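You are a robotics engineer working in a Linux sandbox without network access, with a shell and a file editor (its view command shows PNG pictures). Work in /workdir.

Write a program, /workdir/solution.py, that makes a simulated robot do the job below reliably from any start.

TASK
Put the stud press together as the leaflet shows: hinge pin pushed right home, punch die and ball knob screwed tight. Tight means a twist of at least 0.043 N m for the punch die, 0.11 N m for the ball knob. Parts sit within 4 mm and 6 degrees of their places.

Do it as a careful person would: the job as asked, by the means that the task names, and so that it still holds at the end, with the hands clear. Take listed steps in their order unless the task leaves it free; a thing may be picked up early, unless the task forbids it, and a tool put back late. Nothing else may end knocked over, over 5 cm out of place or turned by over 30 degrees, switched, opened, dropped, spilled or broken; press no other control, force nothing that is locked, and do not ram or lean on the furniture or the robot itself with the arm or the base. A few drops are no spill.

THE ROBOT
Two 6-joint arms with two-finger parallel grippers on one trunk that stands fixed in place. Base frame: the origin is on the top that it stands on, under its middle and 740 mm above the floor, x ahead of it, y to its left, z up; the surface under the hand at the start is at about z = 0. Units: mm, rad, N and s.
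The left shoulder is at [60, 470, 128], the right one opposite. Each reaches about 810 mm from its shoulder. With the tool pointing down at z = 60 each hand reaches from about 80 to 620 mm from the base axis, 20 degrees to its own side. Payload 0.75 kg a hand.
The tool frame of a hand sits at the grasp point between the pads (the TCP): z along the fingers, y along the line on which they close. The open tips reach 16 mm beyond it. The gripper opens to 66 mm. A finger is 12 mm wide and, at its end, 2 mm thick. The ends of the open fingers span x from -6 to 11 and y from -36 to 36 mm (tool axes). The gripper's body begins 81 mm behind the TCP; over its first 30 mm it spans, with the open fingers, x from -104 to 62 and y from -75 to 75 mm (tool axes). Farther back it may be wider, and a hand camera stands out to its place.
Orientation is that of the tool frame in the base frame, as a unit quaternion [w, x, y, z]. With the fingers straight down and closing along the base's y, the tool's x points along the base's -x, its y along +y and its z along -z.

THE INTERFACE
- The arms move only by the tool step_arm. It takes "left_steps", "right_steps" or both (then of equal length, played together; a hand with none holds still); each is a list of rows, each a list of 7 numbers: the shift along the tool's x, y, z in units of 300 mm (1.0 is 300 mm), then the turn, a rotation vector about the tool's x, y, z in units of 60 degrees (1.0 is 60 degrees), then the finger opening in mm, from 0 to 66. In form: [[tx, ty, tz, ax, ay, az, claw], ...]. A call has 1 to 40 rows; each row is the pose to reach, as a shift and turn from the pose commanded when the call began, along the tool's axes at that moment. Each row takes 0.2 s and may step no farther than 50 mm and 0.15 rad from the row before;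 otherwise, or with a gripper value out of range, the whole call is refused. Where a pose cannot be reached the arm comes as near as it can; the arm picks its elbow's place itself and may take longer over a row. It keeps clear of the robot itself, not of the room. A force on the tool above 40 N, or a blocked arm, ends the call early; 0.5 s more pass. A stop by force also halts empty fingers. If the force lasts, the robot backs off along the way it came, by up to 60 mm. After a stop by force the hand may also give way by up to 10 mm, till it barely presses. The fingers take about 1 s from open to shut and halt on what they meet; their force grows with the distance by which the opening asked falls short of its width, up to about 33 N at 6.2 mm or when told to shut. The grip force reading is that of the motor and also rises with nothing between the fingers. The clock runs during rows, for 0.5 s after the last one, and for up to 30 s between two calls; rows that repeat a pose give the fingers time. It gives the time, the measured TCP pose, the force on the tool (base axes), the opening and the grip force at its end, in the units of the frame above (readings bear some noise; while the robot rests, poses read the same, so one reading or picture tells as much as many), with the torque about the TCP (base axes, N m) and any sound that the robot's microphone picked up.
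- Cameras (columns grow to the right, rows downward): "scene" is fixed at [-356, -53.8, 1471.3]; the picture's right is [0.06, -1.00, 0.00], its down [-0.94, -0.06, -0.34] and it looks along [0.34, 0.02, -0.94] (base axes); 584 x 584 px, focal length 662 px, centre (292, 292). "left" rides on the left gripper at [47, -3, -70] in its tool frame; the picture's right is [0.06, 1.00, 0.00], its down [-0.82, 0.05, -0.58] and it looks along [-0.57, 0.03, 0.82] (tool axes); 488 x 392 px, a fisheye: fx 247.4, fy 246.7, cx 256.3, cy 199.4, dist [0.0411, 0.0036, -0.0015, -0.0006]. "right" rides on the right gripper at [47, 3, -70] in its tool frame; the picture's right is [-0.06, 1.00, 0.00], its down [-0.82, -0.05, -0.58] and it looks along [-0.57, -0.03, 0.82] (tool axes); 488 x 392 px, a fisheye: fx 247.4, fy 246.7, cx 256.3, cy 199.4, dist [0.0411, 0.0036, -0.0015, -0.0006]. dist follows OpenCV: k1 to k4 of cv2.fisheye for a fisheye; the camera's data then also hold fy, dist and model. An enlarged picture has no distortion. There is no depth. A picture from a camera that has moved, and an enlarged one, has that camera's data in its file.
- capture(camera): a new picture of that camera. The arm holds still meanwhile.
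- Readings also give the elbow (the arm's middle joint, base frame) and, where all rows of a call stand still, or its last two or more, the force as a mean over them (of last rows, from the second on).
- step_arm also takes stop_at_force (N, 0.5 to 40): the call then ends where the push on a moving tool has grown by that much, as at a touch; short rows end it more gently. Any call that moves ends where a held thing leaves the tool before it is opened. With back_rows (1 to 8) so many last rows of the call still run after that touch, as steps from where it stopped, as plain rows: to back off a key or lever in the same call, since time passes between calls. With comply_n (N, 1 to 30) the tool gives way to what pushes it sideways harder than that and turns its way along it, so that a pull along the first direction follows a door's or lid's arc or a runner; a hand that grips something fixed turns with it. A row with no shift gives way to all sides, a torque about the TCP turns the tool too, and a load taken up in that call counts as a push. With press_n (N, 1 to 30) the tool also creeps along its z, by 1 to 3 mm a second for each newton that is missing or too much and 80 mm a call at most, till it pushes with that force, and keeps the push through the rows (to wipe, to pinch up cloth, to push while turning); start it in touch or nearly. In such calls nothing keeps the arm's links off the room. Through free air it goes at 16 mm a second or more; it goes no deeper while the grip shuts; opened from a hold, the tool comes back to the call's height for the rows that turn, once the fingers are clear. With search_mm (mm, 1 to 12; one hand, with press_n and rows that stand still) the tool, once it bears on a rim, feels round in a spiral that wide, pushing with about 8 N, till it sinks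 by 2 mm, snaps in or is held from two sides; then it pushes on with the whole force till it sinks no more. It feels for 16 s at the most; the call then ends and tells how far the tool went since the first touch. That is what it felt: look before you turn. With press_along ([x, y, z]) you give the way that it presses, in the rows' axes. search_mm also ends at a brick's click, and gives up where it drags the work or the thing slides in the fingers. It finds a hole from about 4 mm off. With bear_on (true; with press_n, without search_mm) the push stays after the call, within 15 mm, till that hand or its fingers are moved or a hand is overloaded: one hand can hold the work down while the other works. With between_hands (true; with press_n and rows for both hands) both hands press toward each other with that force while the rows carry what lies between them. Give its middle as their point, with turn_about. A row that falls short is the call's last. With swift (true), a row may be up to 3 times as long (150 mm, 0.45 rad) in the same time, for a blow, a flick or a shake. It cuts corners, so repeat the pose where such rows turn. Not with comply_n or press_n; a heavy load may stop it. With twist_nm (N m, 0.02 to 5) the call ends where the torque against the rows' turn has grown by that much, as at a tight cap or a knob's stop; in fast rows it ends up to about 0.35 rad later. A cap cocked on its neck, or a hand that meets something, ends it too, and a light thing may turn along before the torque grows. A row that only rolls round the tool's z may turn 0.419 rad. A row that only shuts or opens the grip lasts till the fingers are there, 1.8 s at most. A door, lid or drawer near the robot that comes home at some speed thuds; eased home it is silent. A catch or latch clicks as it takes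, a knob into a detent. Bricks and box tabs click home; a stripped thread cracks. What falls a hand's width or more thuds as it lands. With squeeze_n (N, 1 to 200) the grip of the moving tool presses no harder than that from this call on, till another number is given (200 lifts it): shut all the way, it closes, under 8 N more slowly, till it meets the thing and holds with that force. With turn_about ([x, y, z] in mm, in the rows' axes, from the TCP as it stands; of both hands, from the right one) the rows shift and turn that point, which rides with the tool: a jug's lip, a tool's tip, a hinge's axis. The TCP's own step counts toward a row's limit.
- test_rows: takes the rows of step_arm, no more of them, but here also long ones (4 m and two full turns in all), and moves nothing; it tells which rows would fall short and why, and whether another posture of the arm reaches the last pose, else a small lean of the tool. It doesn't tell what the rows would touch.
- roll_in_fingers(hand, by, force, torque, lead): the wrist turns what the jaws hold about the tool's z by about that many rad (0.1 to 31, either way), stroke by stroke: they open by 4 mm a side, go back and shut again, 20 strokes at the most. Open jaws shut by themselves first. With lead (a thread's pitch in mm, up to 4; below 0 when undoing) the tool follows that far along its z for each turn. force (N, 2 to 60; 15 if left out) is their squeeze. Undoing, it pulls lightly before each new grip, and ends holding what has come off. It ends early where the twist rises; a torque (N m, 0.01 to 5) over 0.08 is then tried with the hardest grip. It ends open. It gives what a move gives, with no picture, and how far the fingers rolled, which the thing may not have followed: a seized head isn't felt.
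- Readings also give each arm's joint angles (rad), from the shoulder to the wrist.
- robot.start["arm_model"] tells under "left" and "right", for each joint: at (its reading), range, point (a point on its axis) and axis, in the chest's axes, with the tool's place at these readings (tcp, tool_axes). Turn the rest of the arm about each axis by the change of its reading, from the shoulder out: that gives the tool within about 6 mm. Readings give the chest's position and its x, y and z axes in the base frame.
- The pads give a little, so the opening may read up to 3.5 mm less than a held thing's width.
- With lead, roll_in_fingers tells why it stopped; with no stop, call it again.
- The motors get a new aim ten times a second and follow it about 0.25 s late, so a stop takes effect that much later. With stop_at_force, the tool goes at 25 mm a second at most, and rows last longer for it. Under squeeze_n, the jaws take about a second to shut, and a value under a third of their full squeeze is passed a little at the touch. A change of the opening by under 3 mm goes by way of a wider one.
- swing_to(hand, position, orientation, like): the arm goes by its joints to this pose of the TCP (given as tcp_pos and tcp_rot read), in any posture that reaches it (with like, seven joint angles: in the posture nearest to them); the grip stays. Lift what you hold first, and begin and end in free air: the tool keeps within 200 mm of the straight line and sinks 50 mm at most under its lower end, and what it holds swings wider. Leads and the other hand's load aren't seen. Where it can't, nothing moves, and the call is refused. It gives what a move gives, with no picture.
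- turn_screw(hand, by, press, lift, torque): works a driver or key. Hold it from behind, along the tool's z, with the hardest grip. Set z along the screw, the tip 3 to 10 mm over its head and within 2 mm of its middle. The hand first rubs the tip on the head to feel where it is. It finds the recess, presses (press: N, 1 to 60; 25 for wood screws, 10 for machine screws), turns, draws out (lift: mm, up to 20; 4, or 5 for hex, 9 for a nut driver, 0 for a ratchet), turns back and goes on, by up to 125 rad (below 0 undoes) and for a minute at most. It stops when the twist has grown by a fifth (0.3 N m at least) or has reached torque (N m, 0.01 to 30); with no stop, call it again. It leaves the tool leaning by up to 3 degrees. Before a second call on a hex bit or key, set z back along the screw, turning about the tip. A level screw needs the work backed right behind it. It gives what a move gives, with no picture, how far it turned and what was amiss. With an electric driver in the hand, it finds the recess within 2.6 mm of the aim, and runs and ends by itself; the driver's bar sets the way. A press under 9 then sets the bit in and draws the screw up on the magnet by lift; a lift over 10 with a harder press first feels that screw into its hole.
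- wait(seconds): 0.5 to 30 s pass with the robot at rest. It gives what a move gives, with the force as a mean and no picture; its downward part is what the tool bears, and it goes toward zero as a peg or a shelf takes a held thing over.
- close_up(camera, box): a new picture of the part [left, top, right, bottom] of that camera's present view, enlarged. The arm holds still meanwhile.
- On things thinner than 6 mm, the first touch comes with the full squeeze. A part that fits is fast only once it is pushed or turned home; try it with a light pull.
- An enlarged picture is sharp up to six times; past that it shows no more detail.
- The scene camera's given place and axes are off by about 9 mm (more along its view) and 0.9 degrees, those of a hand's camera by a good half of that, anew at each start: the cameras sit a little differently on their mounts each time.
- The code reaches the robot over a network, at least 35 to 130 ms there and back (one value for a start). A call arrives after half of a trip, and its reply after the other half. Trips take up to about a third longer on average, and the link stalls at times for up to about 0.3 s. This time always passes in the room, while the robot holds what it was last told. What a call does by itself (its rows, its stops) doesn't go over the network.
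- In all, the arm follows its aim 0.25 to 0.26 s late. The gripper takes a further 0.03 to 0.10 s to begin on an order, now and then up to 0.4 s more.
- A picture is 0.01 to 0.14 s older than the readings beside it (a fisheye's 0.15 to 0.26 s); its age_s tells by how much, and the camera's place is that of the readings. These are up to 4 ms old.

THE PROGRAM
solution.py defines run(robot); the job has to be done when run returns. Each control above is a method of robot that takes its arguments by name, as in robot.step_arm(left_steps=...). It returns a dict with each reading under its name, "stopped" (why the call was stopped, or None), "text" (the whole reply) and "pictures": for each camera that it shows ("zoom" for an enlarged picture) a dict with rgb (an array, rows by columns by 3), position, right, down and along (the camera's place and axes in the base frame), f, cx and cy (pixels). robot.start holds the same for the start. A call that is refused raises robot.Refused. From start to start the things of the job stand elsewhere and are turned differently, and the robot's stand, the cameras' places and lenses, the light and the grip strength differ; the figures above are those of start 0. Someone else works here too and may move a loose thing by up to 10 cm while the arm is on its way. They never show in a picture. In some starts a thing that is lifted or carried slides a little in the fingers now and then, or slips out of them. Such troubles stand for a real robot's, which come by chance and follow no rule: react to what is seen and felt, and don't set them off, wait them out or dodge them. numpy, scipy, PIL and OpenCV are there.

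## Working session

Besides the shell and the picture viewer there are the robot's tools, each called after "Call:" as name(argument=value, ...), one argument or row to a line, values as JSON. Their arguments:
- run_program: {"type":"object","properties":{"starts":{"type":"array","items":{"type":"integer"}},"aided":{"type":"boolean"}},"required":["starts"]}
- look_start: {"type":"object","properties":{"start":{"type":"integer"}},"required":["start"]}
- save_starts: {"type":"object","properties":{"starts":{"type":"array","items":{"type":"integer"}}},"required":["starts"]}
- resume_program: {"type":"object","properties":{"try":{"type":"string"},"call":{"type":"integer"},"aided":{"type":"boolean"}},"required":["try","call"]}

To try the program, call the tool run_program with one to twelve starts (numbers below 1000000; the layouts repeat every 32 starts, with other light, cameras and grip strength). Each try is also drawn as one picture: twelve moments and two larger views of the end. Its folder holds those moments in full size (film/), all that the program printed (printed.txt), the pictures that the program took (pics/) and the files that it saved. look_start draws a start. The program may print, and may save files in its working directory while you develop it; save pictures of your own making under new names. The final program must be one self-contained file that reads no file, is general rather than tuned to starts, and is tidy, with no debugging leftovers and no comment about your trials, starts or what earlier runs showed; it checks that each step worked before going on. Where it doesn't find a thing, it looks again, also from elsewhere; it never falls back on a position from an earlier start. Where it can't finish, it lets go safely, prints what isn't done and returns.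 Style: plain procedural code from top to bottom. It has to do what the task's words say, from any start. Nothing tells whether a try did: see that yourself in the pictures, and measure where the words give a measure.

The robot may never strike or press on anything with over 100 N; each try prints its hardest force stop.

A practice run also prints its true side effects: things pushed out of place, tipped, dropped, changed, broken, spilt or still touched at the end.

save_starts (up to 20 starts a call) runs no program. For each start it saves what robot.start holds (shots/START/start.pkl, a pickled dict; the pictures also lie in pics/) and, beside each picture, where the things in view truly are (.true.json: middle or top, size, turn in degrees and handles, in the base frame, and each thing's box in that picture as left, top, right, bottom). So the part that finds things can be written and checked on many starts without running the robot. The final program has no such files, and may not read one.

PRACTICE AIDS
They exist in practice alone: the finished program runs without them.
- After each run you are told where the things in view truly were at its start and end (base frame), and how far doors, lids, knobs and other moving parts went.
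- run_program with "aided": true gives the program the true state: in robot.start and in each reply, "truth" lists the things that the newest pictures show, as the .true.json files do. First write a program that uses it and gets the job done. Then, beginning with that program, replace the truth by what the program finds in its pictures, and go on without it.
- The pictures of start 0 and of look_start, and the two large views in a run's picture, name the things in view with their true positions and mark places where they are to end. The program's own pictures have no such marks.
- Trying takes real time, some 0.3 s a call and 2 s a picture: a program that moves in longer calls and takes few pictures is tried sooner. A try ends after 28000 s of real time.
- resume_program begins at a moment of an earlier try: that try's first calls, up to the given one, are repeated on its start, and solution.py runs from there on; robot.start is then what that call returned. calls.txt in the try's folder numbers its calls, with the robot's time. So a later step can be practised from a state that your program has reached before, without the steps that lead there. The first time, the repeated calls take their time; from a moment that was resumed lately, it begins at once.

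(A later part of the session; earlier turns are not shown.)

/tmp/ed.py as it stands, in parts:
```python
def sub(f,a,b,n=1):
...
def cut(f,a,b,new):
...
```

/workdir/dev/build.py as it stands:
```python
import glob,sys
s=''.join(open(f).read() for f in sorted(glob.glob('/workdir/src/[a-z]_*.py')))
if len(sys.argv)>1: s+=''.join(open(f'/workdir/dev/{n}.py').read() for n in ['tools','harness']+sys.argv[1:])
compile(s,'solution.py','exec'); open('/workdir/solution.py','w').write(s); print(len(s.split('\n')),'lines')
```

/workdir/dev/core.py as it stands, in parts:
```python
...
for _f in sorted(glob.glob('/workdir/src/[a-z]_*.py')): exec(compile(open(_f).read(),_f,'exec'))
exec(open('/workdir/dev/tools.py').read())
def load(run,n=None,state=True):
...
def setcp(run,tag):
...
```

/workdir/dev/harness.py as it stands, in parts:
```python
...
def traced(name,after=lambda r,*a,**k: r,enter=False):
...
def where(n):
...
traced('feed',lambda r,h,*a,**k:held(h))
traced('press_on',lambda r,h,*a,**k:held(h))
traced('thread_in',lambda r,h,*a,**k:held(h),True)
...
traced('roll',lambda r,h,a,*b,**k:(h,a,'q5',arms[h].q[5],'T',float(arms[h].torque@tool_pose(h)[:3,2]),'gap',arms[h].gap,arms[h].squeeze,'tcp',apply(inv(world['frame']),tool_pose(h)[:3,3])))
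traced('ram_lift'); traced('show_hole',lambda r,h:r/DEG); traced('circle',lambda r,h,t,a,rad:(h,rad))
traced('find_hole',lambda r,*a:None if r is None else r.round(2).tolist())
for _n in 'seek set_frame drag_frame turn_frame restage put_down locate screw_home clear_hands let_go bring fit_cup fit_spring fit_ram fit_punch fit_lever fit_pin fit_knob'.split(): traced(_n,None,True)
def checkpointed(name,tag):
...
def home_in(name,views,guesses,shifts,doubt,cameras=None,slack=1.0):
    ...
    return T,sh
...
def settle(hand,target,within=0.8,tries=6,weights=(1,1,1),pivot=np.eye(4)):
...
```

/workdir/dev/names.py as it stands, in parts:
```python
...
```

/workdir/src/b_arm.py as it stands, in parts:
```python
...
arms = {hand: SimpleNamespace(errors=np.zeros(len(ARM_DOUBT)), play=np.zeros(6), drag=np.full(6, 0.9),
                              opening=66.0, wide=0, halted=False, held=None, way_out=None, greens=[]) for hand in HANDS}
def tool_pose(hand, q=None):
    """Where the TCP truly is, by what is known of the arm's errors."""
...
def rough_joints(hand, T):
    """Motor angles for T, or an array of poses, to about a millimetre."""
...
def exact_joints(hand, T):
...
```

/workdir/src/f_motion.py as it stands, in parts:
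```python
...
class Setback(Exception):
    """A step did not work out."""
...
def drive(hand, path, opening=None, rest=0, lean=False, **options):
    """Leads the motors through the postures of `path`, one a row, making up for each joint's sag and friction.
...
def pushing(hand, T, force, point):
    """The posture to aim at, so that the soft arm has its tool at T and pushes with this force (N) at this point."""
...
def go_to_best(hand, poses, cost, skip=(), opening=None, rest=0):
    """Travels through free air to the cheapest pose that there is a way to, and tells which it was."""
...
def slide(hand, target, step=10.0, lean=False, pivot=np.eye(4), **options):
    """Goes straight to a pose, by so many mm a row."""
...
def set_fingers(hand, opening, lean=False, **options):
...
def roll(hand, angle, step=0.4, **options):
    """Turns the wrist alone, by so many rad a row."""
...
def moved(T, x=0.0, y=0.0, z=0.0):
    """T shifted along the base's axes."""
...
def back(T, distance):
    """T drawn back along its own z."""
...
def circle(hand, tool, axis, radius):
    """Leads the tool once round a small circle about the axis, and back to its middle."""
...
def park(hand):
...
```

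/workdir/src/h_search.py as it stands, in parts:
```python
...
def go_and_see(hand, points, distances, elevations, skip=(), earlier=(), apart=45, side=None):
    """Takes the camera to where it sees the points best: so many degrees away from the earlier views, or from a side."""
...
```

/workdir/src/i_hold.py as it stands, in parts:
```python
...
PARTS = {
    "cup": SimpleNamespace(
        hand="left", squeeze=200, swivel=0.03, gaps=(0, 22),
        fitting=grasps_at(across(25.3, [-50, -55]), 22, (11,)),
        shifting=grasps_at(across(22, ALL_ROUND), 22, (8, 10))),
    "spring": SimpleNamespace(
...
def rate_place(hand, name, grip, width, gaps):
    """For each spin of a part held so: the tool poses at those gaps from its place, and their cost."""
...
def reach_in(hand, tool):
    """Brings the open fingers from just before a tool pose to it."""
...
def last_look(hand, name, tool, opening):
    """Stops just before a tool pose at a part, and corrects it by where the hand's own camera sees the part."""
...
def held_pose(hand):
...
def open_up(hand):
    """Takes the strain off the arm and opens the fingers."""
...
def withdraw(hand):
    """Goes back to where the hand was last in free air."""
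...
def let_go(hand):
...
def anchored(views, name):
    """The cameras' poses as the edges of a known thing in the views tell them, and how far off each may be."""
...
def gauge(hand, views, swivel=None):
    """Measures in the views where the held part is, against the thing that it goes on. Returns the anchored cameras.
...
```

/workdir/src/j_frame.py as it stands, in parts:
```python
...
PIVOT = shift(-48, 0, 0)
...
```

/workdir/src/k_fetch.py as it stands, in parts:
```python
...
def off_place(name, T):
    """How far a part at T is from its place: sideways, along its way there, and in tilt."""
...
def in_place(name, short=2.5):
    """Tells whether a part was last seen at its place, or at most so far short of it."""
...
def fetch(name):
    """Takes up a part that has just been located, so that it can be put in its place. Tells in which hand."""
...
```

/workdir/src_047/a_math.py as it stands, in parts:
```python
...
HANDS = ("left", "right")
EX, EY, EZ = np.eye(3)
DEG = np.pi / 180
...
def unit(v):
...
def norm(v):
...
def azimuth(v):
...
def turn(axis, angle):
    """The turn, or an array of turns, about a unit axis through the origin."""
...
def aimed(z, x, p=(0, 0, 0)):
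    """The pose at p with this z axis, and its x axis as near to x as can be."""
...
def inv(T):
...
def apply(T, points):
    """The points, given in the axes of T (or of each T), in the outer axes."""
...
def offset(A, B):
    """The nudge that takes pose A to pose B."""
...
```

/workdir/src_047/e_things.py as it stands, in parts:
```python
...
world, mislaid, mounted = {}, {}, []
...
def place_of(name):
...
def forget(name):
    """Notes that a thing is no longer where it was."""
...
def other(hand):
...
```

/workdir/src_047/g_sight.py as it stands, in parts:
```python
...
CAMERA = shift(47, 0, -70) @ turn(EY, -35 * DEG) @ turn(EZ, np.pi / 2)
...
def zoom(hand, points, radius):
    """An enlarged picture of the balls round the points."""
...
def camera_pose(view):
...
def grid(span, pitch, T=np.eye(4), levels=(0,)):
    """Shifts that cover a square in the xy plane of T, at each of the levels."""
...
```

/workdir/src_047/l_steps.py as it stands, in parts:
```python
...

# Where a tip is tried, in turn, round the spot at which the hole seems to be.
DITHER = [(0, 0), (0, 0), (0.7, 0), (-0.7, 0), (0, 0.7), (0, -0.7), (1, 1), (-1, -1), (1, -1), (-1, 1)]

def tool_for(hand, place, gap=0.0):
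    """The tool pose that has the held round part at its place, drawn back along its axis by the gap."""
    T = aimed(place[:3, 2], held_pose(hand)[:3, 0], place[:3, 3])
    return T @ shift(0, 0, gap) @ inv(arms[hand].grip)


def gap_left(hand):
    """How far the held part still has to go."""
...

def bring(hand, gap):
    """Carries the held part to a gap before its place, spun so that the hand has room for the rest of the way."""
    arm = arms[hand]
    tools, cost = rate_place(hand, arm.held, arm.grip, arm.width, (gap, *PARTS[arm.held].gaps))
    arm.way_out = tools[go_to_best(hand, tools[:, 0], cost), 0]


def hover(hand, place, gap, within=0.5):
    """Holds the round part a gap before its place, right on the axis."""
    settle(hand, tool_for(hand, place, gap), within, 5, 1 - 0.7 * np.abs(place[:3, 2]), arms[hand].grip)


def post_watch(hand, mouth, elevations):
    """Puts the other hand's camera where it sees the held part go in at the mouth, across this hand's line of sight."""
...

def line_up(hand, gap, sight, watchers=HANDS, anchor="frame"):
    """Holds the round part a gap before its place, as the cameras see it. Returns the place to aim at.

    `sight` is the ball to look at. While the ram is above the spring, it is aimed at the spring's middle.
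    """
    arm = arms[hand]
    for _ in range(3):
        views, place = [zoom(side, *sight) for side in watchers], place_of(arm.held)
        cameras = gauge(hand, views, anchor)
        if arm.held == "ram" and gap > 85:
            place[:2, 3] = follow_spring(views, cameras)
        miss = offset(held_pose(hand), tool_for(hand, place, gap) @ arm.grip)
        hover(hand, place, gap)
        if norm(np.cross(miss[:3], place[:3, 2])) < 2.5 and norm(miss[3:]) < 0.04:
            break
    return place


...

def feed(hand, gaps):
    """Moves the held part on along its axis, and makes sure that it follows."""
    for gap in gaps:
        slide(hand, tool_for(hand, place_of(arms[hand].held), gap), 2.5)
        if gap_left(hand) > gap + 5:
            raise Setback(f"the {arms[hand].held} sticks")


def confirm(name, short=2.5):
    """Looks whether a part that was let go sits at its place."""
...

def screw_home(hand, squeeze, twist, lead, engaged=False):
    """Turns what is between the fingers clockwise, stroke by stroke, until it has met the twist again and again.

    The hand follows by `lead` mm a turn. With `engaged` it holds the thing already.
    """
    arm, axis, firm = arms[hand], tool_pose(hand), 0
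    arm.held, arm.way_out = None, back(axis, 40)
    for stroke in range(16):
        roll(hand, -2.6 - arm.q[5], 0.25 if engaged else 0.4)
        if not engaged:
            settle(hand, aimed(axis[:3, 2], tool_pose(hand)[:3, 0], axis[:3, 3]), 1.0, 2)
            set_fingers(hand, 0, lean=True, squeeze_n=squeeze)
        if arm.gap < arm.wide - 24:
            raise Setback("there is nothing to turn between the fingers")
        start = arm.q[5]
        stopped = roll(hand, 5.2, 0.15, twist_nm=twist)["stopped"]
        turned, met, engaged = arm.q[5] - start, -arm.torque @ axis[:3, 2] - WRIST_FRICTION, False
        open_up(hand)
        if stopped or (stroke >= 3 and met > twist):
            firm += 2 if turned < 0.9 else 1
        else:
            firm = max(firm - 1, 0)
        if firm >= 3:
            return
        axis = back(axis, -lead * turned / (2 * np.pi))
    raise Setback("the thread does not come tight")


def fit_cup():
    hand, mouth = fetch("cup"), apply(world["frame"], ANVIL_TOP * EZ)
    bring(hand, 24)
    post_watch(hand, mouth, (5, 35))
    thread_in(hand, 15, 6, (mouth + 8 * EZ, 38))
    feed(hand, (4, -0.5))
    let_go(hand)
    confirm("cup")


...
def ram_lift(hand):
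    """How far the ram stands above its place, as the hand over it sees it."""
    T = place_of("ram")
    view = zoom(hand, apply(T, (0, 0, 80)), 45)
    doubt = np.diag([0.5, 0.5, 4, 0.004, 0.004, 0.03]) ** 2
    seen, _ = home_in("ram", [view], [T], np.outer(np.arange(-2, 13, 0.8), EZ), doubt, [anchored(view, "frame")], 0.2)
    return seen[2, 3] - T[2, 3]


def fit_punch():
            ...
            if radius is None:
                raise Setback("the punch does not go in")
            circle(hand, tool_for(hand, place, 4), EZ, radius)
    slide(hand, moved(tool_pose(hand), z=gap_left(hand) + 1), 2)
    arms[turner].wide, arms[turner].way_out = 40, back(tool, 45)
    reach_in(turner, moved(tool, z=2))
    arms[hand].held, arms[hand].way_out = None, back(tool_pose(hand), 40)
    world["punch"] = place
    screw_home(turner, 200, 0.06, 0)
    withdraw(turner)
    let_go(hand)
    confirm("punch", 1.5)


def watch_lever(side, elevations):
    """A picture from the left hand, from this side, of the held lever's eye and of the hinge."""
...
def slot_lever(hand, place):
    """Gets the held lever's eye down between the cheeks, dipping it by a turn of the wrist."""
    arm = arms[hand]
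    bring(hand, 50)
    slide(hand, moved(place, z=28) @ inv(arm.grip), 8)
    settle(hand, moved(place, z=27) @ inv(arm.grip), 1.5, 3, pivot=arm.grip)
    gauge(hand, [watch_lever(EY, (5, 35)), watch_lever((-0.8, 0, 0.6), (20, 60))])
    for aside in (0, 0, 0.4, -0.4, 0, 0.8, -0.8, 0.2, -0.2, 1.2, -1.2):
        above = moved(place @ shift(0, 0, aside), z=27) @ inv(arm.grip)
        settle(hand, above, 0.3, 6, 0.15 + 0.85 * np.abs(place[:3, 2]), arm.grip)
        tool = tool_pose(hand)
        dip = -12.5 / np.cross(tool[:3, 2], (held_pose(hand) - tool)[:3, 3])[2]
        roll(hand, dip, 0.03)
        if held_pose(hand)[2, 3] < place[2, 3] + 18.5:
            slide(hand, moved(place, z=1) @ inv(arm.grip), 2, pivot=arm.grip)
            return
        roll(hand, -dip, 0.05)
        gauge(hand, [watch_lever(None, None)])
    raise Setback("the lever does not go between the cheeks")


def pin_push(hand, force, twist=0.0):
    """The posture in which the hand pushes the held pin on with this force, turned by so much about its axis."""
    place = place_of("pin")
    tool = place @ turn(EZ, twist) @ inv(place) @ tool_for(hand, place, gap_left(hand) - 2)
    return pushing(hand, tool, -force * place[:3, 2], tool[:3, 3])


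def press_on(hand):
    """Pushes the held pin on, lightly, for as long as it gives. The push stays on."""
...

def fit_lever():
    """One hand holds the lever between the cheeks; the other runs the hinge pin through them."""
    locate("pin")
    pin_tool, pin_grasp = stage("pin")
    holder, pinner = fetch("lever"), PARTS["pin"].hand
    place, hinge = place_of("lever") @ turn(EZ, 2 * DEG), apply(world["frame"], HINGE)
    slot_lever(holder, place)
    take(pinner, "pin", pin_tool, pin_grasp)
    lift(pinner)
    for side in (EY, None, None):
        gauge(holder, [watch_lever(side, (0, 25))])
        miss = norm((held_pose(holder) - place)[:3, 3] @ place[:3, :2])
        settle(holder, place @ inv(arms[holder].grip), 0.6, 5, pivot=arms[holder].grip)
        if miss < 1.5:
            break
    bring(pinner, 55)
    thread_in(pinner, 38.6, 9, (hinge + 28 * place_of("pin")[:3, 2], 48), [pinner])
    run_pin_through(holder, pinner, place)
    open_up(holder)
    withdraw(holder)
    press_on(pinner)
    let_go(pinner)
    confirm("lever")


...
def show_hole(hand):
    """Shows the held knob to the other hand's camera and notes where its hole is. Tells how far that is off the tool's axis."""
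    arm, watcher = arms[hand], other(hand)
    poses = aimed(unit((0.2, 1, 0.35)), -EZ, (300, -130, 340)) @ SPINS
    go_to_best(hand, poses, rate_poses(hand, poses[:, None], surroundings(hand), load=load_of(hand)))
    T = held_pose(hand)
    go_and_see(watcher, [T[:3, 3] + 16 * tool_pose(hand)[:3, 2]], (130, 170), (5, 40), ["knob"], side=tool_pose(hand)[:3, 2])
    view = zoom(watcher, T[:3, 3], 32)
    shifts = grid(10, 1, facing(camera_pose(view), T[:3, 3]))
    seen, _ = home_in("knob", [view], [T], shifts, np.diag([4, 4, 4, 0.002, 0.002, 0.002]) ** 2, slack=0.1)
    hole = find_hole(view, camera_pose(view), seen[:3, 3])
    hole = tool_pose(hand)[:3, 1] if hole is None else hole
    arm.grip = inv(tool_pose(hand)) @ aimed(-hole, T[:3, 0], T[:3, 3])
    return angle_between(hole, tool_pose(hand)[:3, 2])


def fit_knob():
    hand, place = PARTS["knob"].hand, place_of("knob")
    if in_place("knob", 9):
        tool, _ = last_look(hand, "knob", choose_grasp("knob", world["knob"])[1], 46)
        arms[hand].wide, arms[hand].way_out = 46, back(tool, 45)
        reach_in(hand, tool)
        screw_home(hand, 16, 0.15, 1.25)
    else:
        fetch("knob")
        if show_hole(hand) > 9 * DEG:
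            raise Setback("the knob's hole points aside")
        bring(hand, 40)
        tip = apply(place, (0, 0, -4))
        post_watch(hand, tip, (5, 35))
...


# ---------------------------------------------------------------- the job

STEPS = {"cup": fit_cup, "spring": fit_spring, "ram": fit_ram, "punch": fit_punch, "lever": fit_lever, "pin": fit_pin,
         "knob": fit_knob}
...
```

```bash
cd /workdir && cat > /tmp/e2.py <<'EOF'
import sys; sys.path.insert(0,'/workdir/dev')
from ed import *
F='src/l_steps.py'
cut(F,'# Where a tip is tried','def tool_for','''# Where a tip is tried, in turn, round the spot at which the hole seems to be: along the fingers, and across them.
DITHER = [(0, 0), (0, 0), (1, 0), (-1, 0), (0, 0.7), (0, -0.7), (2, 0), (-2, 0), (1, 1), (-1, -1), (1, -1), (-1, 1)]

# The sides, in the frame's axes, from which the knob is watched onto its stud.
KNOB_SIDES = unit([(-0.2, 0.95, 0.25), (-0.5, 0.1, 0.85)])


''')
cut(F,'def bring(','def hover(','''def bring(hand, gap):
    """Carries the held part to a gap before its place, spun so that the hand has room for the rest of the way.

    With the knob, the wrist arrives wound back, ready to screw.
    """
    arm = arms[hand]
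    tools, cost = rate_place(hand, arm.held, arm.grip, arm.width, (gap, *PARTS[arm.held].gaps))
    if arm.held == "knob":
        cost += 5 * np.abs(rough_joints(hand, tools[:, 0])[:, 5] + 2.4)
    arm.way_out = tools[go_to_best(hand, tools[:, 0], cost), 0]


''')
cut(F,'def line_up(','def feed(','''def watch_knob(side):
    """Puts the left hand's camera where it sees the stud from this side."""
    points = apply(place_of("knob"), np.outer([-30, -12, -4, 4, 12], EZ))
    go_and_see("left", points, (140, 200), (5, 70), ["knob", "lever"], side=world["frame"][:3, :3] @ side)


def pictures_of(hand, sight):
    """Enlarged pictures of the ball `sight`, from the cameras that show best how the held part goes in."""
    if arms[hand].held != "knob":
        return [zoom(side, *sight) for side in ([hand] if arms[hand].held == "pin" else HANDS)]
    first = zoom("left", *sight)
    watch_knob(KNOB_SIDES[np.argmin(KNOB_SIDES @ ((camera_pose(first)[:3, 3] - sight[0]) @ world["frame"][:3, :3]))])
    return [first, zoom("left", *sight)]


def line_up(hand, gap, sight):
    """Holds the round part a gap before its place, as the cameras see it. Returns the place to aim at.

    While the ram is above the spring, it is aimed at the spring's middle.
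    """
    arm = arms[hand]
    for _ in range(3):
        views, place = pictures_of(hand, sight), place_of(arm.held)
        anchors = gauge(hand, views)
        if arm.held == "ram" and gap > 85:
            place[:2, 3] = follow_spring(views, anchors)
        miss = offset(held_pose(hand), tool_for(hand, place, gap) @ arm.grip)
        hover(hand, place, gap)
        if norm(np.cross(miss[:3], place[:3, 2])) < 2.5 and norm(miss[3:]) < 0.04:
            break
    return place


def follow_spring(views, anchors):
    """Where the spring's middle stands now."""
    doubt = np.diag([3, 3, 0.3, 0.003, 0.003, 0.01]) ** 2
    world["spring"], share = home_in("spring", views, [world["spring"]], grid(5, 0.8), doubt, *anchors)
    if share < 0.3 or off_place("spring", world["spring"])[0] > 7:
        forget("spring")
        raise Setback("the spring has left its place")
    return world["spring"][:2, 3]


def gap_seen(hand, sight):
    """How far the held part still has to go, as the cameras see it, where the thing that it goes on may give way."""
    arm = arms[hand]
    grips = arm.grip, arm.sure_grip
    gauge(hand, pictures_of(hand, sight))
    gap = gap_left(hand)
    arm.grip, arm.sure_grip = grips
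    return gap


def thread_in(hand, mouth, depth, sight):
    """Gets the held part's tip into the hole that it meets at the gap `mouth`, trying until it goes in."""
    name = arms[hand].held
    for x, y in DITHER:
        place = line_up(hand, mouth + 4, sight)
        if x or y:
            sideways = aimed(place[:3, 2], tool_pose(hand)[:3, 2])[:3, :2]
            place = moved(place, *sideways @ (1.5 * x if name == "pin" else x, y))
            hover(hand, place, mouth + 4)
        slide(hand, tool_for(hand, place, mouth - depth), 2)
        if gap_left(hand) < mouth - 2.2 and (name != "knob" or gap_seen(hand, sight) < mouth - 1.8):
            return
        slide(hand, moved(tool_pose(hand), *(mouth + 5 - gap_left(hand)) * place[:3, 2]), 2.5, lean=True)
    raise Setback(f"the {name} does not go in")


''')
cut(F,'def screw_home(','def fit_cup(','''def screw_home(hand, start, squeeze, twist, lead, plenty):
    """Turns what is between the fingers clockwise, stroke by stroke from the tool pose `start`, until it is tight.

    It is tight when it has met the twist again and again, or when it has been given more turn (`plenty`, in rad)
    than its thread can take and slips between the pads. The hand follows by `lead` mm a turn.
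    """
    arm, firm = arms[hand], 0
    holding, arm.held, arm.way_out = arm.held, None, back(start, 40)
    for _ in range(24):
        if not holding:
            roll(hand, rough_joints(hand, start)[5] - arm.q[5])
            settle(hand, start, 1.0, 3)
            set_fingers(hand, 0, lean=True, squeeze_n=squeeze)
        if arm.gap < arm.wide - 24:
            raise Setback("there is nothing to turn between the fingers")
        before, holding = arm.q[5], False
        met = "torque" in (roll(hand, 2.7 - before, 0.1, twist_nm=twist)["stopped"] or "")
        turned = arm.q[5] - before
        open_up(hand)
        firm, plenty = (firm + 1 + (turned < 0.9)) * met, plenty - turned
        if firm >= 4 or plenty < 0:
            return
        start = back(start, -lead * turned / (2 * np.pi))
    raise Setback("the thread does not come tight")


''')
sub(F,'doubt, [anchored(view, "frame")], 0.2)','doubt, *anchored([view], "frame"))')
sub(F,'''    screw_home(turner, 200, 0.06, 0)
''','''    start = moved(tool, z=2) @ turn(EZ, -2.6 - arms[turner].q[5])
    screw_home(turner, start, 200, 0.12, 0, 30)
''')
sub(F,'confirm("punch", 1.5)','confirm("punch", 0.8)')
cut(F,'''        if held_pose(hand)[2, 3] < place[2, 3] + 18.5:''','''        gauge(hand, [watch_lever(None, None)])''','''        if held_pose(hand)[2, 3] < place[2, 3] + 18.5 and abs(arm.torque @ tool[:3, 2]) < 0.3:
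            slide(hand, moved(place, z=1) @ inv(arm.grip), 2, pivot=arm.grip)
            if gap_left(hand) < 6:
                return
            slide(hand, above, 3, lean=True, pivot=arm.grip)
        else:
            roll(hand, -dip, 0.05)
''')
cut(F,'def pin_push(','def fit_lever(','''def work_pin_in(hand):
    """Pushes the held pin on, too lightly to tip the frame, and twists it to and fro so that it does not bind."""
    place, beat, goal = place_of("pin"), np.arange(1, 33), arms[hand].goal
    twists = place @ turn(EZ, 0.14 * np.sin(beat * np.pi / 4)) @ inv(place)
    aims = [pushing(hand, tool, -4 * place[:3, 2], tool[:3, 3]) for tool in twists @ tool_for(hand, place, gap_left(hand) - 2)]
    drive(hand, goal + (aims - goal) * np.minimum(beat / 4, 1)[:, None], lean=True)


def run_pin_through(holder, pinner, place):
    """Works the pin through the lever's eye and the far cheek. Where it stalls, the eye is led round in a circle."""
    for radius in (1.5, 1.5, 1.5, 2.5, 2.5, 3.5, 3.5, 4.5, 2.5, 2.5):
        gap = gap_left(pinner)
        if gap > 5:
            work_pin_in(pinner)
        if gap < 12:
            return
        if gap_left(pinner) > gap - 2:
            circle(holder, place @ inv(arms[holder].grip), place[:3, 2], radius)
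    raise Setback("the pin does not go through the lever")


''')
sub(F,'''48), [pinner])''','''48))''')
sub(F,'''    open_up(holder)
    withdraw(holder)
    press_on(pinner)
    let_go(pinner)
''','''    let_go(pinner)
    let_go(holder)
''')
sub(F,'    arm.grip = inv(tool_pose(hand)) @ aimed(-hole','    arm.grip = arm.sure_grip = inv(tool_pose(hand)) @ aimed(-hole')
cut(F,'def fit_knob(','''

# ---------------------------------------------------------------- the job''','''def knob_stroke(hand, point):
    """The tool pose, at this point and along the stud, from which a long stroke starts with the fingers level."""
    tools = aimed(-place_of("knob")[:3, 2], np.array([EZ, -EZ]), point)
    wrist = rough_joints(hand, tools)[:, 5]
    return tools[np.argmin(np.where(wrist > -2.9, wrist, np.inf))]


def fit_knob():
    hand, place = PARTS["knob"].hand, place_of("knob")
    if in_place("knob", 10):
        park(other(hand))
        start, _ = last_look(hand, "knob", knob_stroke(hand, world["knob"][:3, 3] + 3 * place[:3, 2]), 46)
        arms[hand].wide, arms[hand].way_out = 46, back(start, 45)
        reach_in(hand, start)
    else:
        fetch("knob")
        if show_hole(hand) > 9 * DEG:
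            raise Setback("the knob's hole points aside")
        bring(hand, 40)
        watch_knob(KNOB_SIDES[0])
        thread_in(hand, 11.3, 8, (apply(place, (0, 0, -2)), 45))
        arms[hand].wide, world["knob"] = 46, place
        start = knob_stroke(hand, tool_for(hand, place, 6.5)[:3, 3])
    screw_home(hand, start, PARTS["knob"].squeeze, 0.14, 1.0, 56)
    withdraw(hand)
    confirm("knob", 4)
''')
sub('dev/harness.py',"traced('press_on',","traced('work_pin_in',")
sub('dev/harness.py',"traced('ram_lift');","traced('gap_seen'); traced('ram_lift');")
sub('dev/harness.py',"for _n in 'seek set_frame","for _n in 'make_room seek set_frame")
EOF
python3 /tmp/e2.py && python3 dev/build.py all && python3 dev/names.py; cat dev/core.py; cat dev/sh.sh; grep -h CHECKPOINT runs/047_start{1,2,4,10,12}/log.txt | grep -E "pin|punch|ram"
```

```text
2764 lines
unused local R shape
unused local one shape
unused local other shape
unused local along find_edges
unused local tip hand_limbs
unused local root hand_limbs
unused local marks paced
unused local doubt find_leaflet
unused local lookup plan_search
unused local middle near_poses
unused local tilts near_poses
unused local level near_poses
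unused local solids go_and_see
unused local stand set_frame
unused local anchors inspect
unused local doubt inspect
unused local shifts inspect
unused local usual stations
unused local T restage
unused local tools fit_pin
unused local m draw
unused local r draw
unused WRIST_FRICTION
unused campose
unused rect
unused sheet
unused st
unused toview
long lines [2591, 2597, 2603, 2608, 2622, 2630, 2635, 2646, 2647, 2650, 2661, 2664, 2668, 2672, 2678, 2686, 2689, 2696, 2700, 2711, 2712, 2716, 2726, 2729, 2750, 2754, 2755]
import glob,pickle,sys,time,os,json
for _f in sorted(glob.glob('/workdir/src/[a-z]_*.py')): exec(compile(open(_f).read(),_f,'exec'))
exec(open('/workdir/dev/tools.py').read())
def load(run,n=None,state=True):
    if n is None: return [load(run,int(f[-8:-4]),False) for f in sorted(glob.glob(f'/workdir/runs/{run}/views/*.pkl'))]
    v=pickle.load(open(f'/workdir/runs/{run}/views/{n:04d}.pkl','rb')); v['raw']=v['rgb']; v['rgb']=balanced(v['rgb'],list(v['arms'][v['hand']].get('greens',[])))
    if state: setstate(v)
    return v
def setstate(v):
    for h in HANDS: vars(arms[h]).update(v['arms'][h])
    world.clear(); world.update(v['world'])
def setcp(run,tag):
    d=pickle.load(open(f'/workdir/runs/{run}/cp_{tag}.pkl','rb'))
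    for h in HANDS: vars(arms[h]).update(d['arms'][h])
    world.clear(); world.update(d['world']); vars(survey).update(d['survey']); mounted[:]=d.get('mounted',[])
    if 'job' in globals(): vars(job).update(d['job'])
    if int(run[:3])<=15:
        for g in survey.sightings: g['pose']=g['pose']@shift(0,0,-1.8)
        adjust()
    return d
def tframe(v): t=v['truth']['frame']; return standing(*t['centre'][:2],0,(t['yaw']-90)*DEG)@inv(FRAME_MIDDLE)
def label(im,t): cv2.putText(im,str(t),(4,16),0,0.55,(0,255,255),2); return im
def logged(run):
    V={v['n']:v for v in load(run)}; out={}
    for l in open(f'/workdir/runs/{run}/log.txt'):
        w=l.split()
        if len(w)>3 and w[3]=='sweep': out.setdefault(w[2],[]).append(V[int(w[0][1:])])
        if len(w)>3 and w[2]=='close': out.setdefault(w[3],[]).append(V[int(w[0][1:])])
    return out
def pic(v,sc=1,t=''): return label(cv2.resize(np.clip(v['rgb'],0,255).astype(np.uint8)[...,::-1].copy(),None,fx=sc,fy=sc,interpolation=cv2.INTER_AREA),t)
#!/bin/bash
# sh.sh run from to [grep -v pattern]
P="${4:-  fit \|spot\|hover}"
grep -v "$P" /workdir/runs/$1/log.txt | grep -v 'None ..stops so far' | cut -c1-${W:-210} | awk -v a=$2 -v b=$3 '{n=substr($1,2)+0; if(n>=a&&n<=b)print}'
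[149 388s] CHECKPOINT frame call 149 real 534 cpu 49
[267 589s] CHECKPOINT ram call 267 real 815 cpu 59
[379 823s] CHECKPOINT punch call 379 real 1269 cpu 68
[482 978s]  CHECKPOINT pinline call 482 real 1515 cpu 77
[611 1350s] CHECKPOINT pin call 611 real 2219 cpu 86
[192 469s] CHECKPOINT frame call 192 real 639 cpu 60
[300 654s] CHECKPOINT ram call 300 real 890 cpu 69
[387 839s] CHECKPOINT punch call 387 real 1217 cpu 74
[522 1032s]  CHECKPOINT pinline call 522 real 1529 cpu 85
[625 1352s] CHECKPOINT pin call 625 real 2187 cpu 91
[70 210s] CHECKPOINT frame call 70 real 302 cpu 28
[196 420s] CHECKPOINT ram call 196 real 617 cpu 40
[291 630s] CHECKPOINT punch call 291 real 1006 cpu 48
[352 743s]  CHECKPOINT pinline call 352 real 1184 cpu 54
[466 1081s] CHECKPOINT pin call 466 real 1825 cpu 60
[78 227s] CHECKPOINT frame call 78 real 323 cpu 30
[336 566s] CHECKPOINT ram call 336 real 934 cpu 50
[487 893s] CHECKPOINT punch call 487 real 1554 cpu 59
[668 1218s]  CHECKPOINT pinline call 668 real 2022 cpu 78
[709 1328s] CHECKPOINT pin call 709 real 2234 cpu 81
[94 270s] CHECKPOINT frame call 94 real 414 cpu 46
[206 466s] CHECKPOINT ram call 206 real 703 cpu 56
[360 792s] CHECKPOINT punch call 360 real 1272 cpu 69
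[440 938s]  CHECKPOINT pinline call 440 real 1513 cpu 77
[553 1295s] CHECKPOINT pin call 553 real 2194 cpu 85
```

```bash
cd /workdir && sed -i '/^WRIST_FRICTION/d' src/b_arm.py && cat > /tmp/t1.py <<'EOF'
exec(open('/workdir/dev/core.py').read())
def fake_best(hand,poses,cost,**k):
    i=np.argmin(cost); arms[hand].q=arms[hand].goal=exact_joints(hand,poses[i]); fake_best.c=cost[i]; return i
go_to_best=fake_best
for s in (1,2,4,8,10,11,12,15):
    setcp(f'047_start{s}','pin'); place=place_of('knob'); F=world['frame']
    st=knob_stroke('right',place[:3,3]+9*place[:3,2]); q=rough_joints('right',st)
    a=arms['right']; a.held='knob'; a.width=32; a.grip=inv(PARTS['knob'].fitting[0].pose); world.pop('knob',None)
    bring('right',40); q5=a.q[5]; a.q=exact_joints('right',tool_for('right',place,15)); a.gap=32
    out=[]
    for side in KNOB_SIDES:
        t=time.time(); watch_knob(side); eye=(tool_pose('left')@CAMERA)[:3,3]
        out.append((unit((eye-place[:3,3])@F[:3,:3]).round(2).tolist(),round(fake_best.c),round(time.time()-t,1)))
    print(s,(F@PIVOT)[:2,3].round(),round(azimuth(F[:3,0])/DEG),q.round(2),round(q5,2),out)
EOF
python3 /tmp/t1.py
```

```text
1 [200.   7.] -50 [ 0.47  0.24  1.47  1.04  1.66 -1.79] -2.46 [([-0.31, 0.91, 0.27], 6, 0.2), ([-0.54, 0.13, 0.83], 5, 0.2)]
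2 [201.  23.] -50 [ 0.5   0.27  1.42  1.03  1.71 -1.72] -2.39 [([-0.43, 0.89, 0.17], 11, 0.2), ([-0.56, 0.04, 0.82], 5, 0.2)]
4 [162. -14.] -48 [ 0.45  0.14  1.6   1.01  1.77 -1.89] -2.4 [([-0.24, 0.94, 0.25], 8, 0.2), ([-0.55, 0.09, 0.83], 5, 0.2)]
8 [170.  14.] -50 [ 0.52  0.16  1.57  1.    1.66 -1.77] -2.45 [([-0.25, 0.96, 0.13], 8, 0.2), ([-0.53, 0.09, 0.84], 4, 0.2)]
10 [205.   4.] -41 [ 0.48  0.45  1.15  1.01  1.9  -1.72] -2.37 [([-0.24, 0.95, 0.21], 8, 0.2), ([-0.58, 0.15, 0.8], 5, 0.2)]
11 [149.  61.] -51 [ 0.63  0.16  1.55  1.05  1.58 -1.7 ] -2.39 [([-0.27, 0.94, 0.23], 6, 0.2), ([-0.53, 0.01, 0.85], 5, 0.2)]
12 [186.  42.] -50 [ 0.58  0.25  1.44  0.99  1.62 -1.7 ] -2.38 [([-0.33, 0.9, 0.27], 8, 0.2), ([-0.56, 0.02, 0.83], 6, 0.2)]
15 [211.  29.] -50 [ 0.48  0.3   1.38  1.04  1.68 -1.73] -2.4 [([-0.3, 0.93, 0.2], 5, 0.3), ([-0.64, 0.12, 0.76], 6, 0.2)]
```

```bash
cd /workdir && echo "def run(robot): whole(robot,'/workdir/runs/047_start4/cp_pin.pkl')" > dev/res.py && python3 dev/build.py res
```

```text
2763 lines
```

Call:
resume_program(
  try="047_start4",
  call=466,
  aided=true,
)

```text
start 4: the program ran to its end; ended at 1678 s after 266 calls; force stops 0; side effects: none; picture: runs/048_start4/film.png
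truly, at the start (base frame, mm): stud press frame middle [178.0, -10.0, 105.0], turned 110.0 degrees; cup die middle [150.0, 245.0, 46.0], turned -90.0 degrees; return spring middle [150.0, 175.0, 61.0], turned -90.0 degrees; ram middle [-3.0, 139.0, 48.0], turned 59.0 degrees; press lever middle [200.0, -251.0, 23.0], turned -70.0 degrees; hinge pin middle [197.0, 91.0, 7.0], turned -116.0 degrees; punch die middle [152.0, 321.0, 15.0], turned 99.0 degrees; ball knob middle [23.0, -80.0, 16.0], turned -112.0 degrees; die tray middle [165.0, 210.0, 29.0], turned -90.0 degrees; stud press leaflet middle [461.0, 14.0, 133.0], turned -92.0 degrees; lever tray middle [188.0, -245.0, 9.0], turned -87.0 degrees
truly, at the end (base frame, mm): stud press frame middle [166.0, -25.0, 105.0], turned 42.0 degrees; cup die middle [189.0, -51.0, 35.0], turned -66.0 degrees; return spring middle [189.0, -52.0, 165.0], turned 113.0 degrees; ram middle [189.0, -52.0, 140.0], turned 79.0 degrees; press lever middle [216.0, -83.0, 229.0], turned 42.0 degrees; hinge pin middle [157.0, -9.0, 199.0], turned 132.0 degrees; punch die middle [189.0, -51.0, 85.0], turned 98.0 degrees; ball knob middle [287.0, -162.0, 265.0], turned -141.0 degrees; lever tray middle [188.0, -245.0, 9.0], turned -87.0 degrees; die tray middle [165.0, 211.0, 29.0], turned -90.0 degrees; stud press leaflet middle [461.0, 14.0, 133.0], turned -92.0 degrees
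Setback: the knob's hole points aside
Setback: the knob's hole points aside
Setback: the knob cannot be made out in the fingers
The stud press is put together.
```

```bash
cd /workdir; W=220 dev/sh.sh 048_start4 0 2000 'spot\|hover'
```

```text
[466 1081s] >> locate knob
[471 1099s]       fit knob [469, 471] 0.76 moved [0.0, -1.8, -0.1, -0.0, 0.0, 0.0]
[471 1099s]  find_hole None
[471 1099s]  find_hole None
[471 1099s]  look_closely ['knob', True, [[28.0, -80.1, 14.8], 'z', [0.0, 0.0, 1.0], '', 'TRUE [23.0, -80.0, 16.0] in frame [-89.8, -143.1, 16.0] yaw -112.0 tilt 0']]
[471 1099s] >> fit_knob
[471 1099s]  choose_grasp ['knob', inf, '']
[471 1099s]  >> restage knob
[471 1099s]   >> take right knob
[473 1106s]         fit knob [473] 0.76 moved [0.1, 0.5, -0.0, -0.0, -0.0, -0.0]
[480 1115s]   take [29.8, 24.5]
[481 1117s]   >> put_down right
[486 1131s]    >> let_go right
[489 1136s]   >> locate knob
[493 1141s]         fit knob [491, 493] 0.75 moved [-0.2, 0.1, 0.1, -0.0, 0.0, -0.0]
[493 1141s]    find_hole None
[493 1141s]    find_hole None
[493 1141s]    look_closely ['knob', True, [[389.8, -400.0, 13.7], 'z', [0.0, -0.0, 1.0], '', 'TRUE [382.0, -403.0, 16.0] in frame [390.4, -92.4, 16.0] yaw -132.0 tilt 0']]
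[493 1141s]  choose_grasp ['knob', 19.88, [0.0, 50, 'tool z', [-0.0, 0.0, -1.0]]]
[493 1141s]  >> take right knob
[495 1143s]        fit knob [495] 0.58 moved [-0.3, -0.2, -0.0, 0.0, 0.0, 0.0]
[500 1150s]  take [29.2, 23.8]
[504 1162s]       fit knob [504] 0.65 moved [0.1, 0.3, -1.2, -0.0, 0.0, -0.0]
[504 1162s]  find_hole [-0.61, 0.72, -0.33]
[504 1162s]  show_hole 63.5
[504 1162s]  !!! SETBACK the knob's hole points aside whole>fit_knob>_sb
[504 1162s] >> clear_hands
[506 1168s]  >> put_down right
[510 1182s]   >> let_go right
[516 1196s] search_frame [True, 0.7, [161.5, -13.9], -47.88]
[516 1196s] >> locate knob
[521 1205s]       fit knob [519, 521] 0.84 moved [-3.5, -2.3, -2.2, -0.0, -0.0, -0.3]
[521 1205s]  find_hole None
[521 1205s]  find_hole None
[521 1205s]  look_closely ['knob', True, [[386.4, -403.0, 16.5], 'z', [-0.0, -0.71, 0.7], '', 'TRUE [379.0, -406.0, 16.0] in frame [390.7, -96.6, 16.0] yaw 49.0 tilt 0']]
[521 1205s] >> fit_knob
[521 1205s]  choose_grasp ['knob', 3.46, [0.0, 50, 'tool z', [0.0, 0.7, -0.7]]]
[521 1205s]  >> take right knob
[523 1209s]        fit knob [523] 0.95 moved [0.3, -0.2, -0.0, -0.0, 0.0, 0.0]
[529 1217s]  take [30.9, 23.6]
[533 1228s]       fit knob [533] 0.55 moved [0.1, -0.2, 0.3, -0.0, -0.0, 0.0]
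[533 1228s]  find_hole [0.62, 0.71, -0.34]
[533 1228s]  show_hole 47.72
[533 1228s]  !!! SETBACK the knob's hole points aside whole>fit_knob>_sb
[533 1228s] >> clear_hands
[535 1236s]  >> put_down right
[538 1244s]   >> let_go right
[544 1255s] search_frame [True, 0.8, [161.6, -13.7], -47.37]
[544 1255s] >> locate knob
[549 1266s]       fit knob [547, 549] 0.88 moved [-0.9, 0.6, -0.9, -0.0, -0.0, -0.0]
[549 1266s]  find_hole None
[549 1266s]  find_hole None
[549 1266s]  look_closely ['knob', True, [[388.7, -404.1, 14.7], 'z', [0.0, -0.0, 1.0], '', 'TRUE [381.0, -407.0, 16.0] in frame [392.7, -95.8, 16.0] yaw 96.0 tilt 0']]
[549 1266s] >> fit_knob
[549 1266s]  choose_grasp ['knob', 15.21, [0.0, 50, 'tool z', [-0.0, 0.0, -1.0]]]
[549 1266s]  >> take right knob
[551 1270s]        fit knob [551] 0.74 moved [-1.0, 0.2, -0.1, 0.0, 0.0, 0.0]
[557 1277s]  take [30.3, 24.1]
[561 1292s]       fit knob [561] 0.51 moved [0.7, 0.2, -1.1, 0.0, 0.0, -0.0]
[561 1292s]  find_hole [0.18, 0.94, 0.29]
[561 1292s]  show_hole 1.72
[561 1292s]  >> bring right 40
[563 1302s]  >> thread_in right 11.3 8 [[292.5, -155.9, 263.7], 45]
[566 1307s]        fit lever [564] 0.79 moved [1.5, -1.7, 1.4, -0.0, 0.1, -0.0]
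[566 1307s]        fit lever [566] 0.65 moved [1.1, -0.9, 0.8, 0.1, -0.1, -0.1]
[566 1307s]        fit knob [564, 566] 0.49 moved [-2.2, 1.9, 2.2, -0.0, -0.0, 0.0]
[566 1307s]        fit knob [564, 566] 0.47 moved [-2.2, 2.0, 2.2, -0.0, -0.0, -0.0]
[566 1307s]   gauge knob aside 4.2 gap 40.0 tilt 0.3 lag [-0.9 -0.4 -1.5] fingers 30.3
[571 1315s]        fit lever [569] 0.6 moved [1.6, -1.6, 2.1, 0.0, -0.1, -0.1]
[571 1315s]        fit lever [571] 0.75 moved [1.8, -1.6, 1.2, -0.0, 0.1, -0.0]
[571 1315s]        fit knob [569, 571] 0.42 moved [1.4, 1.8, 0.6, -0.0, 0.0, -0.0]
[571 1315s]        fit knob [569, 571] 0.39 moved [1.4, 1.9, 0.6, -0.0, 0.0, -0.0]
[571 1315s]   gauge knob aside 2.2 gap 14.3 tilt 0.4 lag [ 0.7  1.1 -0.3] fingers 30.3
[576 1324s]        fit lever [574] 0.72 moved [0.8, -0.5, 1.0, -0.0, 0.1, 0.0]
[576 1324s]        fit lever [576] 0.56 moved [-2.5, 1.2, -0.9, 0.0, -0.0, -0.0]
[576 1324s]        fit knob [574, 576] 0.54 moved [2.7, -3.3, 1.5, 0.0, 0.0, -0.0]
[576 1324s]        fit knob [574, 576] 0.54 moved [2.7, -3.3, 1.5, 0.0, 0.0, -0.0]
[576 1324s]   gauge knob aside 0.8 gap 10.1 tilt 0.4 lag [-1.9  0.4 -1.4] fingers 30.1
[576 1324s]   gap_seen 10.08
[580 1331s]        fit lever [578] 0.61 moved [0.3, -1.9, 2.6, -0.0, -0.0, -0.0]
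[580 1331s]        fit lever [580] 0.82 moved [1.3, -0.5, 1.2, -0.2, -0.1, -0.1]
[580 1331s]        fit knob [578, 580] 0.35 moved [0.9, -0.8, -0.8, -0.0, 0.0, -0.0]
[580 1331s]        fit knob [578, 580] 0.26 moved [1.2, -2.9, -3.4, 0.0, 0.0, 0.0]
[580 1331s]   gauge knob aside 0.2 gap 17.8 tilt 0.6 lag [-0.4 -0.3 -1. ] fingers 29.9
[586 1340s]        fit lever [584] 0.64 moved [-0.1, 1.3, 0.2, -0.1, -0.0, -0.0]
[586 1340s]        fit lever [586] 0.58 moved [-1.4, 0.1, -2.3, -0.0, 0.1, -0.1]
[586 1340s]        fit knob [584, 586] 0.34 moved [1.5, -1.9, 1.8, 0.0, -0.0, -0.0]
[586 1340s]        fit knob [584, 586] 0.34 moved [0.5, -3.9, 1.6, 0.0, -0.0, -0.0]
[586 1340s]   !!! SETBACK the knob cannot be made out in the fingers whole>fit_knob>thread_in>gap_seen>gauge>_sb
[586 1340s] >> clear_hands
[589 1349s]  >> put_down right
[592 1359s]   >> let_go right
[598 1368s] search_frame [True, 0.85, [161.5, -13.8], -47.9]
[598 1368s] >> locate knob
[603 1378s]       fit knob [601, 603] 0.92 moved [0.4, 2.9, 0.4, -0.0, 0.0, 0.0]
[603 1378s]  find_hole None
[603 1378s]  find_hole None
[603 1378s]  look_closely ['knob', True, [[388.6, -397.9, 13.5], 'z', [0.02, 0.01, 1.0], '', 'TRUE [381.0, -401.0, 16.0] in frame [388.3, -91.8, 16.0] yaw 93.0 tilt 0']]
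[603 1378s] >> fit_knob
[603 1378s]  choose_grasp ['knob', inf, '']
[603 1378s]  >> restage knob
[603 1378s]   >> take right knob
[605 1387s]         fit knob [605] 0.58 moved [-0.1, -0.5, 0.0, 0.0, 0.0, -0.0]
[608 1391s]   take [30.1, 23.6]
[609 1393s]   >> put_down right
[612 1401s]    >> let_go right
[615 1405s]   >> locate knob
[619 1411s]         fit knob [617, 619] 0.74 moved [0.3, -0.9, -0.0, -0.0, 0.0, 0.0]
[619 1411s]    find_hole None
[619 1411s]    find_hole None
[619 1411s]    look_closely ['knob', True, [[389.7, -401.0, 13.9], 'z', [0.0, -0.0, 1.0], '', 'TRUE [382.0, -404.0, 16.0] in frame [391.2, -93.1, 16.0] yaw -7.0 tilt 0']]
[619 1411s]  choose_grasp ['knob', 19.28, [0.0, 50, 'tool z', [-0.0, 0.0, -1.0]]]
[619 1411s]  >> take right knob
[621 1415s]        fit knob [621] 0.58 moved [-0.6, 0.3, -0.0, 0.0, 0.0, -0.0]
[624 1420s]  take [30.3, 23.2]
[628 1433s]       fit knob [628] 0.45 moved [0.8, -0.3, 0.3, 0.0, -0.0, -0.0]
[628 1433s]  find_hole [0.14, 0.92, 0.36]
[628 1433s]  show_hole 3.07
[628 1433s]  >> bring right 40
[630 1443s]  >> thread_in right 11.3 8 [[291.1, -157.2, 263.7], 45]
[633 1448s]        fit lever [631] 0.87 moved [1.5, -0.0, 0.7, -0.0, 0.1, -0.0]
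[633 1448s]        fit lever [633] 0.72 moved [1.2, -0.6, 1.4, 0.0, -0.1, 0.0]
[633 1448s]        fit knob [631, 633] 0.67 moved [-1.2, 2.6, -0.3, -0.0, -0.0, 0.0]
[633 1448s]        fit knob [631, 633] 0.64 moved [-1.2, 2.7, -0.3, -0.0, -0.0, 0.0]
[633 1448s]   gauge knob aside 1.2 gap 38.2 tilt 0.2 lag [-0.8 -0.1 -0.1] fingers 30.3
[639 1457s]        fit lever [637] 0.48 moved [0.7, 0.3, 1.7, -0.0, -0.1, 0.0]
[639 1457s]        fit lever [639] 0.79 moved [1.1, 0.6, 0.8, -0.1, 0.1, 0.0]
[639 1457s]        fit knob [637, 639] 0.53 moved [0.6, -0.4, -0.2, 0.0, 0.0, -0.0]
[639 1457s]        fit knob [637, 639] 0.51 moved [0.6, -0.5, -0.3, 0.0, 0.0, -0.0]
[639 1457s]   gauge knob aside 0.1 gap 6.7 tilt 0.6 lag [-2.2  0.2 -1.9] fingers 30.3
[639 1457s]   gap_seen 6.67
[639 1457s]  thread_in knob aside 0.7 gap 6.1 tilt 0.6 lag [-2.2  0.2 -1.9] fingers 30.3
[639 1457s]  >> screw_home right 24 0.14 1.0 56
[640 1471s]   roll ['right', 5.14, 'q5', 2.69, 'T', -0.11, 'gap', 29.6, 21.2, 'tcp', [153.6, -1.9, 269.3]]
[643 1476s]   roll ['right', -4.58, 'q5', -1.88, 'T', 0.05, 'gap', 46.6, 0.1, 'tcp', [152.7, -2.1, 269.8]]
[648 1490s]   roll ['right', 4.59, 'q5', 2.69, 'T', -0.1, 'gap', 29.8, 22.4, 'tcp', [154.8, -1.5, 269.6]]
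[651 1495s]   roll ['right', -4.59, 'q5', -1.88, 'T', 0.06, 'gap', 45.7, 0.0, 'tcp', [153.9, -2.0, 270.0]]
[654 1509s]   roll ['right', 4.61, 'q5', 2.69, 'T', -0.13, 'gap', 29.2, 22.0, 'tcp', [155.2, -0.3, 267.7]]
[657 1515s]   roll ['right', -4.57, 'q5', -1.89, 'T', 0.06, 'gap', 46.2, 0.0, 'tcp', [154.7, -0.8, 266.9]]
[662 1528s]   roll ['right', 4.59, 'q5', 2.69, 'T', -0.06, 'gap', 29.9, 23.0, 'tcp', [154.1, -1.9, 268.2]]
[665 1534s]   roll ['right', -4.59, 'q5', -1.88, 'T', 0.08, 'gap', 45.9, 0.0, 'tcp', [154.1, -2.4, 268.1]]
[670 1547s]   roll ['right', 4.6, 'q5', 2.7, 'T', -0.12, 'gap', 29.8, 21.7, 'tcp', [153.2, -0.0, 266.6]]
[673 1553s]   roll ['right', -4.6, 'q5', -1.89, 'T', 0.08, 'gap', 45.7, 0.1, 'tcp', [153.0, 1.3, 264.1]]
[678 1566s]   roll ['right', 4.59, 'q5', 2.69, 'T', -0.12, 'gap', 29.2, 23.9, 'tcp', [151.9, -1.1, 266.6]]
[681 1571s]   roll ['right', -4.59, 'q5', -1.89, 'T', 0.04, 'gap', 46.2, 0.0, 'tcp', [151.6, -0.5, 265.9]]
[684 1587s]   roll ['right', 4.61, 'q5', 2.69, 'T', -0.14, 'gap', 29.9, 23.5, 'tcp', [153.0, -1.4, 266.5]]
[687 1593s]   roll ['right', -4.57, 'q5', -1.9, 'T', 0.07, 'gap', 46.1, 0.1, 'tcp', [152.8, -1.3, 265.5]]
[690 1604s]   roll ['right', 4.6, 'q5', 2.69, 'T', -0.15, 'gap', 30.8, 23.1, 'tcp', [152.0, -2.2, 267.2]]
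[693 1609s]   roll ['right', -4.59, 'q5', -1.89, 'T', 0.05, 'gap', 45.7, 0.0, 'tcp', [151.7, -3.7, 267.6]]
[698 1617s]      > step_arm {'twist_nm': 0.14} stopped in row 6 (right hand): the torque grew by the amount asked; the commanded pose is now the measured one []
[698 1617s]   roll ['right', 4.6, 'q5', -1.32, 'T', 0.07, 'gap', 29.6, 22.0, 'tcp', [150.8, -2.3, 265.6]]
[701 1621s]   roll ['right', -0.58, 'q5', -1.9, 'T', 0.07, 'gap', 45.6, 0.1, 'tcp', [148.1, -4.2, 276.1]]
[706 1627s]      > step_arm {'twist_nm': 0.14} stopped in row 3 (right hand): the torque grew by the amount asked; the commanded pose is now the measured one []
[706 1627s]   roll ['right', 4.6, 'q5', -1.82, 'T', 0.18, 'gap', 30.3, 21.8, 'tcp', [154.3, -1.0, 263.8]]
[709 1631s]  >> locate knob
[714 1643s]        fit lever [712] 0.56 moved [1.6, -1.4, 1.5, 0.4, 0.1, -0.5]
[714 1643s]        fit lever [714] 0.53 moved [-1.8, -0.3, 1.5, 0.3, 0.1, -0.4]
[714 1643s]        fit knob [712, 714] 0.89 moved [0.4, -1.7, 1.8, -0.0, -0.0, -0.0]
[714 1643s]        fit knob [712, 714] 0.87 moved [-3.1, 2.2, -1.0, -0.0, -0.0, -0.0]
[714 1643s]        fit knob [712, 714] 0.2 moved [-4.8, 2.6, 1.2, -0.0, -0.0, -0.0]
[714 1643s]   inspect ['knob', True, [[292.6, -160.2, 266.5], 'z', [0.59, -0.65, 0.48], 'aside 1.2 gap 2.2 tilt 0.0', 'TRUE [286.0, -164.0, 265.0] in frame [148.6, -3.8, 265.0] yaw -142.0 tilt 61']]
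[714 1643s] CHECKPOINT knob call 714 real 2248 cpu 25
[714 1643s] >> locate pin
[719 1653s]       fit frame [717] 0.81 moved [0.7, 0.5, 0.6, 0.1, -0.1, 0.0]
[719 1653s]       fit frame [719] 0.64 moved [1.0, 1.2, 1.6, -0.1, 0.0, 0.1]
[719 1653s]       fit pin [717, 719] 0.71 moved [1.5, 0.2, -0.3, 0.6, -1.0, 1.2]
[719 1653s]  inspect ['pin', True, [[162.9, -5.3, 198.6], 'z', [0.73, 0.69, 0.02], 'aside 0.9 gap 1.3 tilt 1.7', 'TRUE [158.0, -8.0, 199.0] in frame [-53.0, 5.4, 199.0] yaw 132.0 tilt 90']]
[719 1653s] >> fit_pin
[724 1663s]  >> locate pin
[728 1672s]        fit frame [726] 0.84 moved [0.8, 0.3, 0.4, -0.0, -0.0, 0.2]
[728 1672s]        fit frame [728] 0.72 moved [-0.1, 1.5, -0.4, 0.1, 0.2, 0.0]
[728 1672s]        fit pin [726, 728] 0.61 moved [1.1, -1.9, -1.2, 0.9, -1.2, 1.4]
[728 1672s]   inspect ['pin', True, [[162.5, -7.4, 197.8], 'z', [0.73, 0.69, 0.03], 'aside 2.5 gap -0.4 tilt 2.0', 'TRUE [157.0, -9.0, 199.0] in frame [-52.9, 4.0, 199.0] yaw 132.0 tilt 90']]
[728 1672s] >> clear_hands
[731 1678s] END ['cup', 'spring', 'ram', 'punch', 'lever', 'knob', 'pin'] real 2275 cpu 27
[732 1678s]     cup TRUE [189.0, -51.0, 35.0] in frame [-0.3, -0.3, 35.0] yaw -66.0 tilt 0
[732 1678s]     spring TRUE [189.0, -52.0, 165.0] in frame [0.5, -1.0, 165.0] yaw 113.0 tilt 0
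[732 1678s]     ram TRUE [189.0, -52.0, 140.0] in frame [0.5, -1.0, 140.0] yaw 79.0 tilt 0
[732 1678s]     punch TRUE [189.0, -51.0, 85.0] in frame [-0.3, -0.3, 85.0] yaw 98.0 tilt 0
[732 1678s]     lever TRUE [216.0, -83.0, 229.0] in frame [41.6, -1.7, 229.0] yaw 42.0 tilt 61
[732 1678s]     pin TRUE [157.0, -9.0, 199.0] in frame [-52.9, 4.0, 199.0] yaw 132.0 tilt 90
[732 1678s]     knob TRUE [287.0, -162.0, 265.0] in frame [147.8, -1.8, 265.0] yaw -141.0 tilt 61
```

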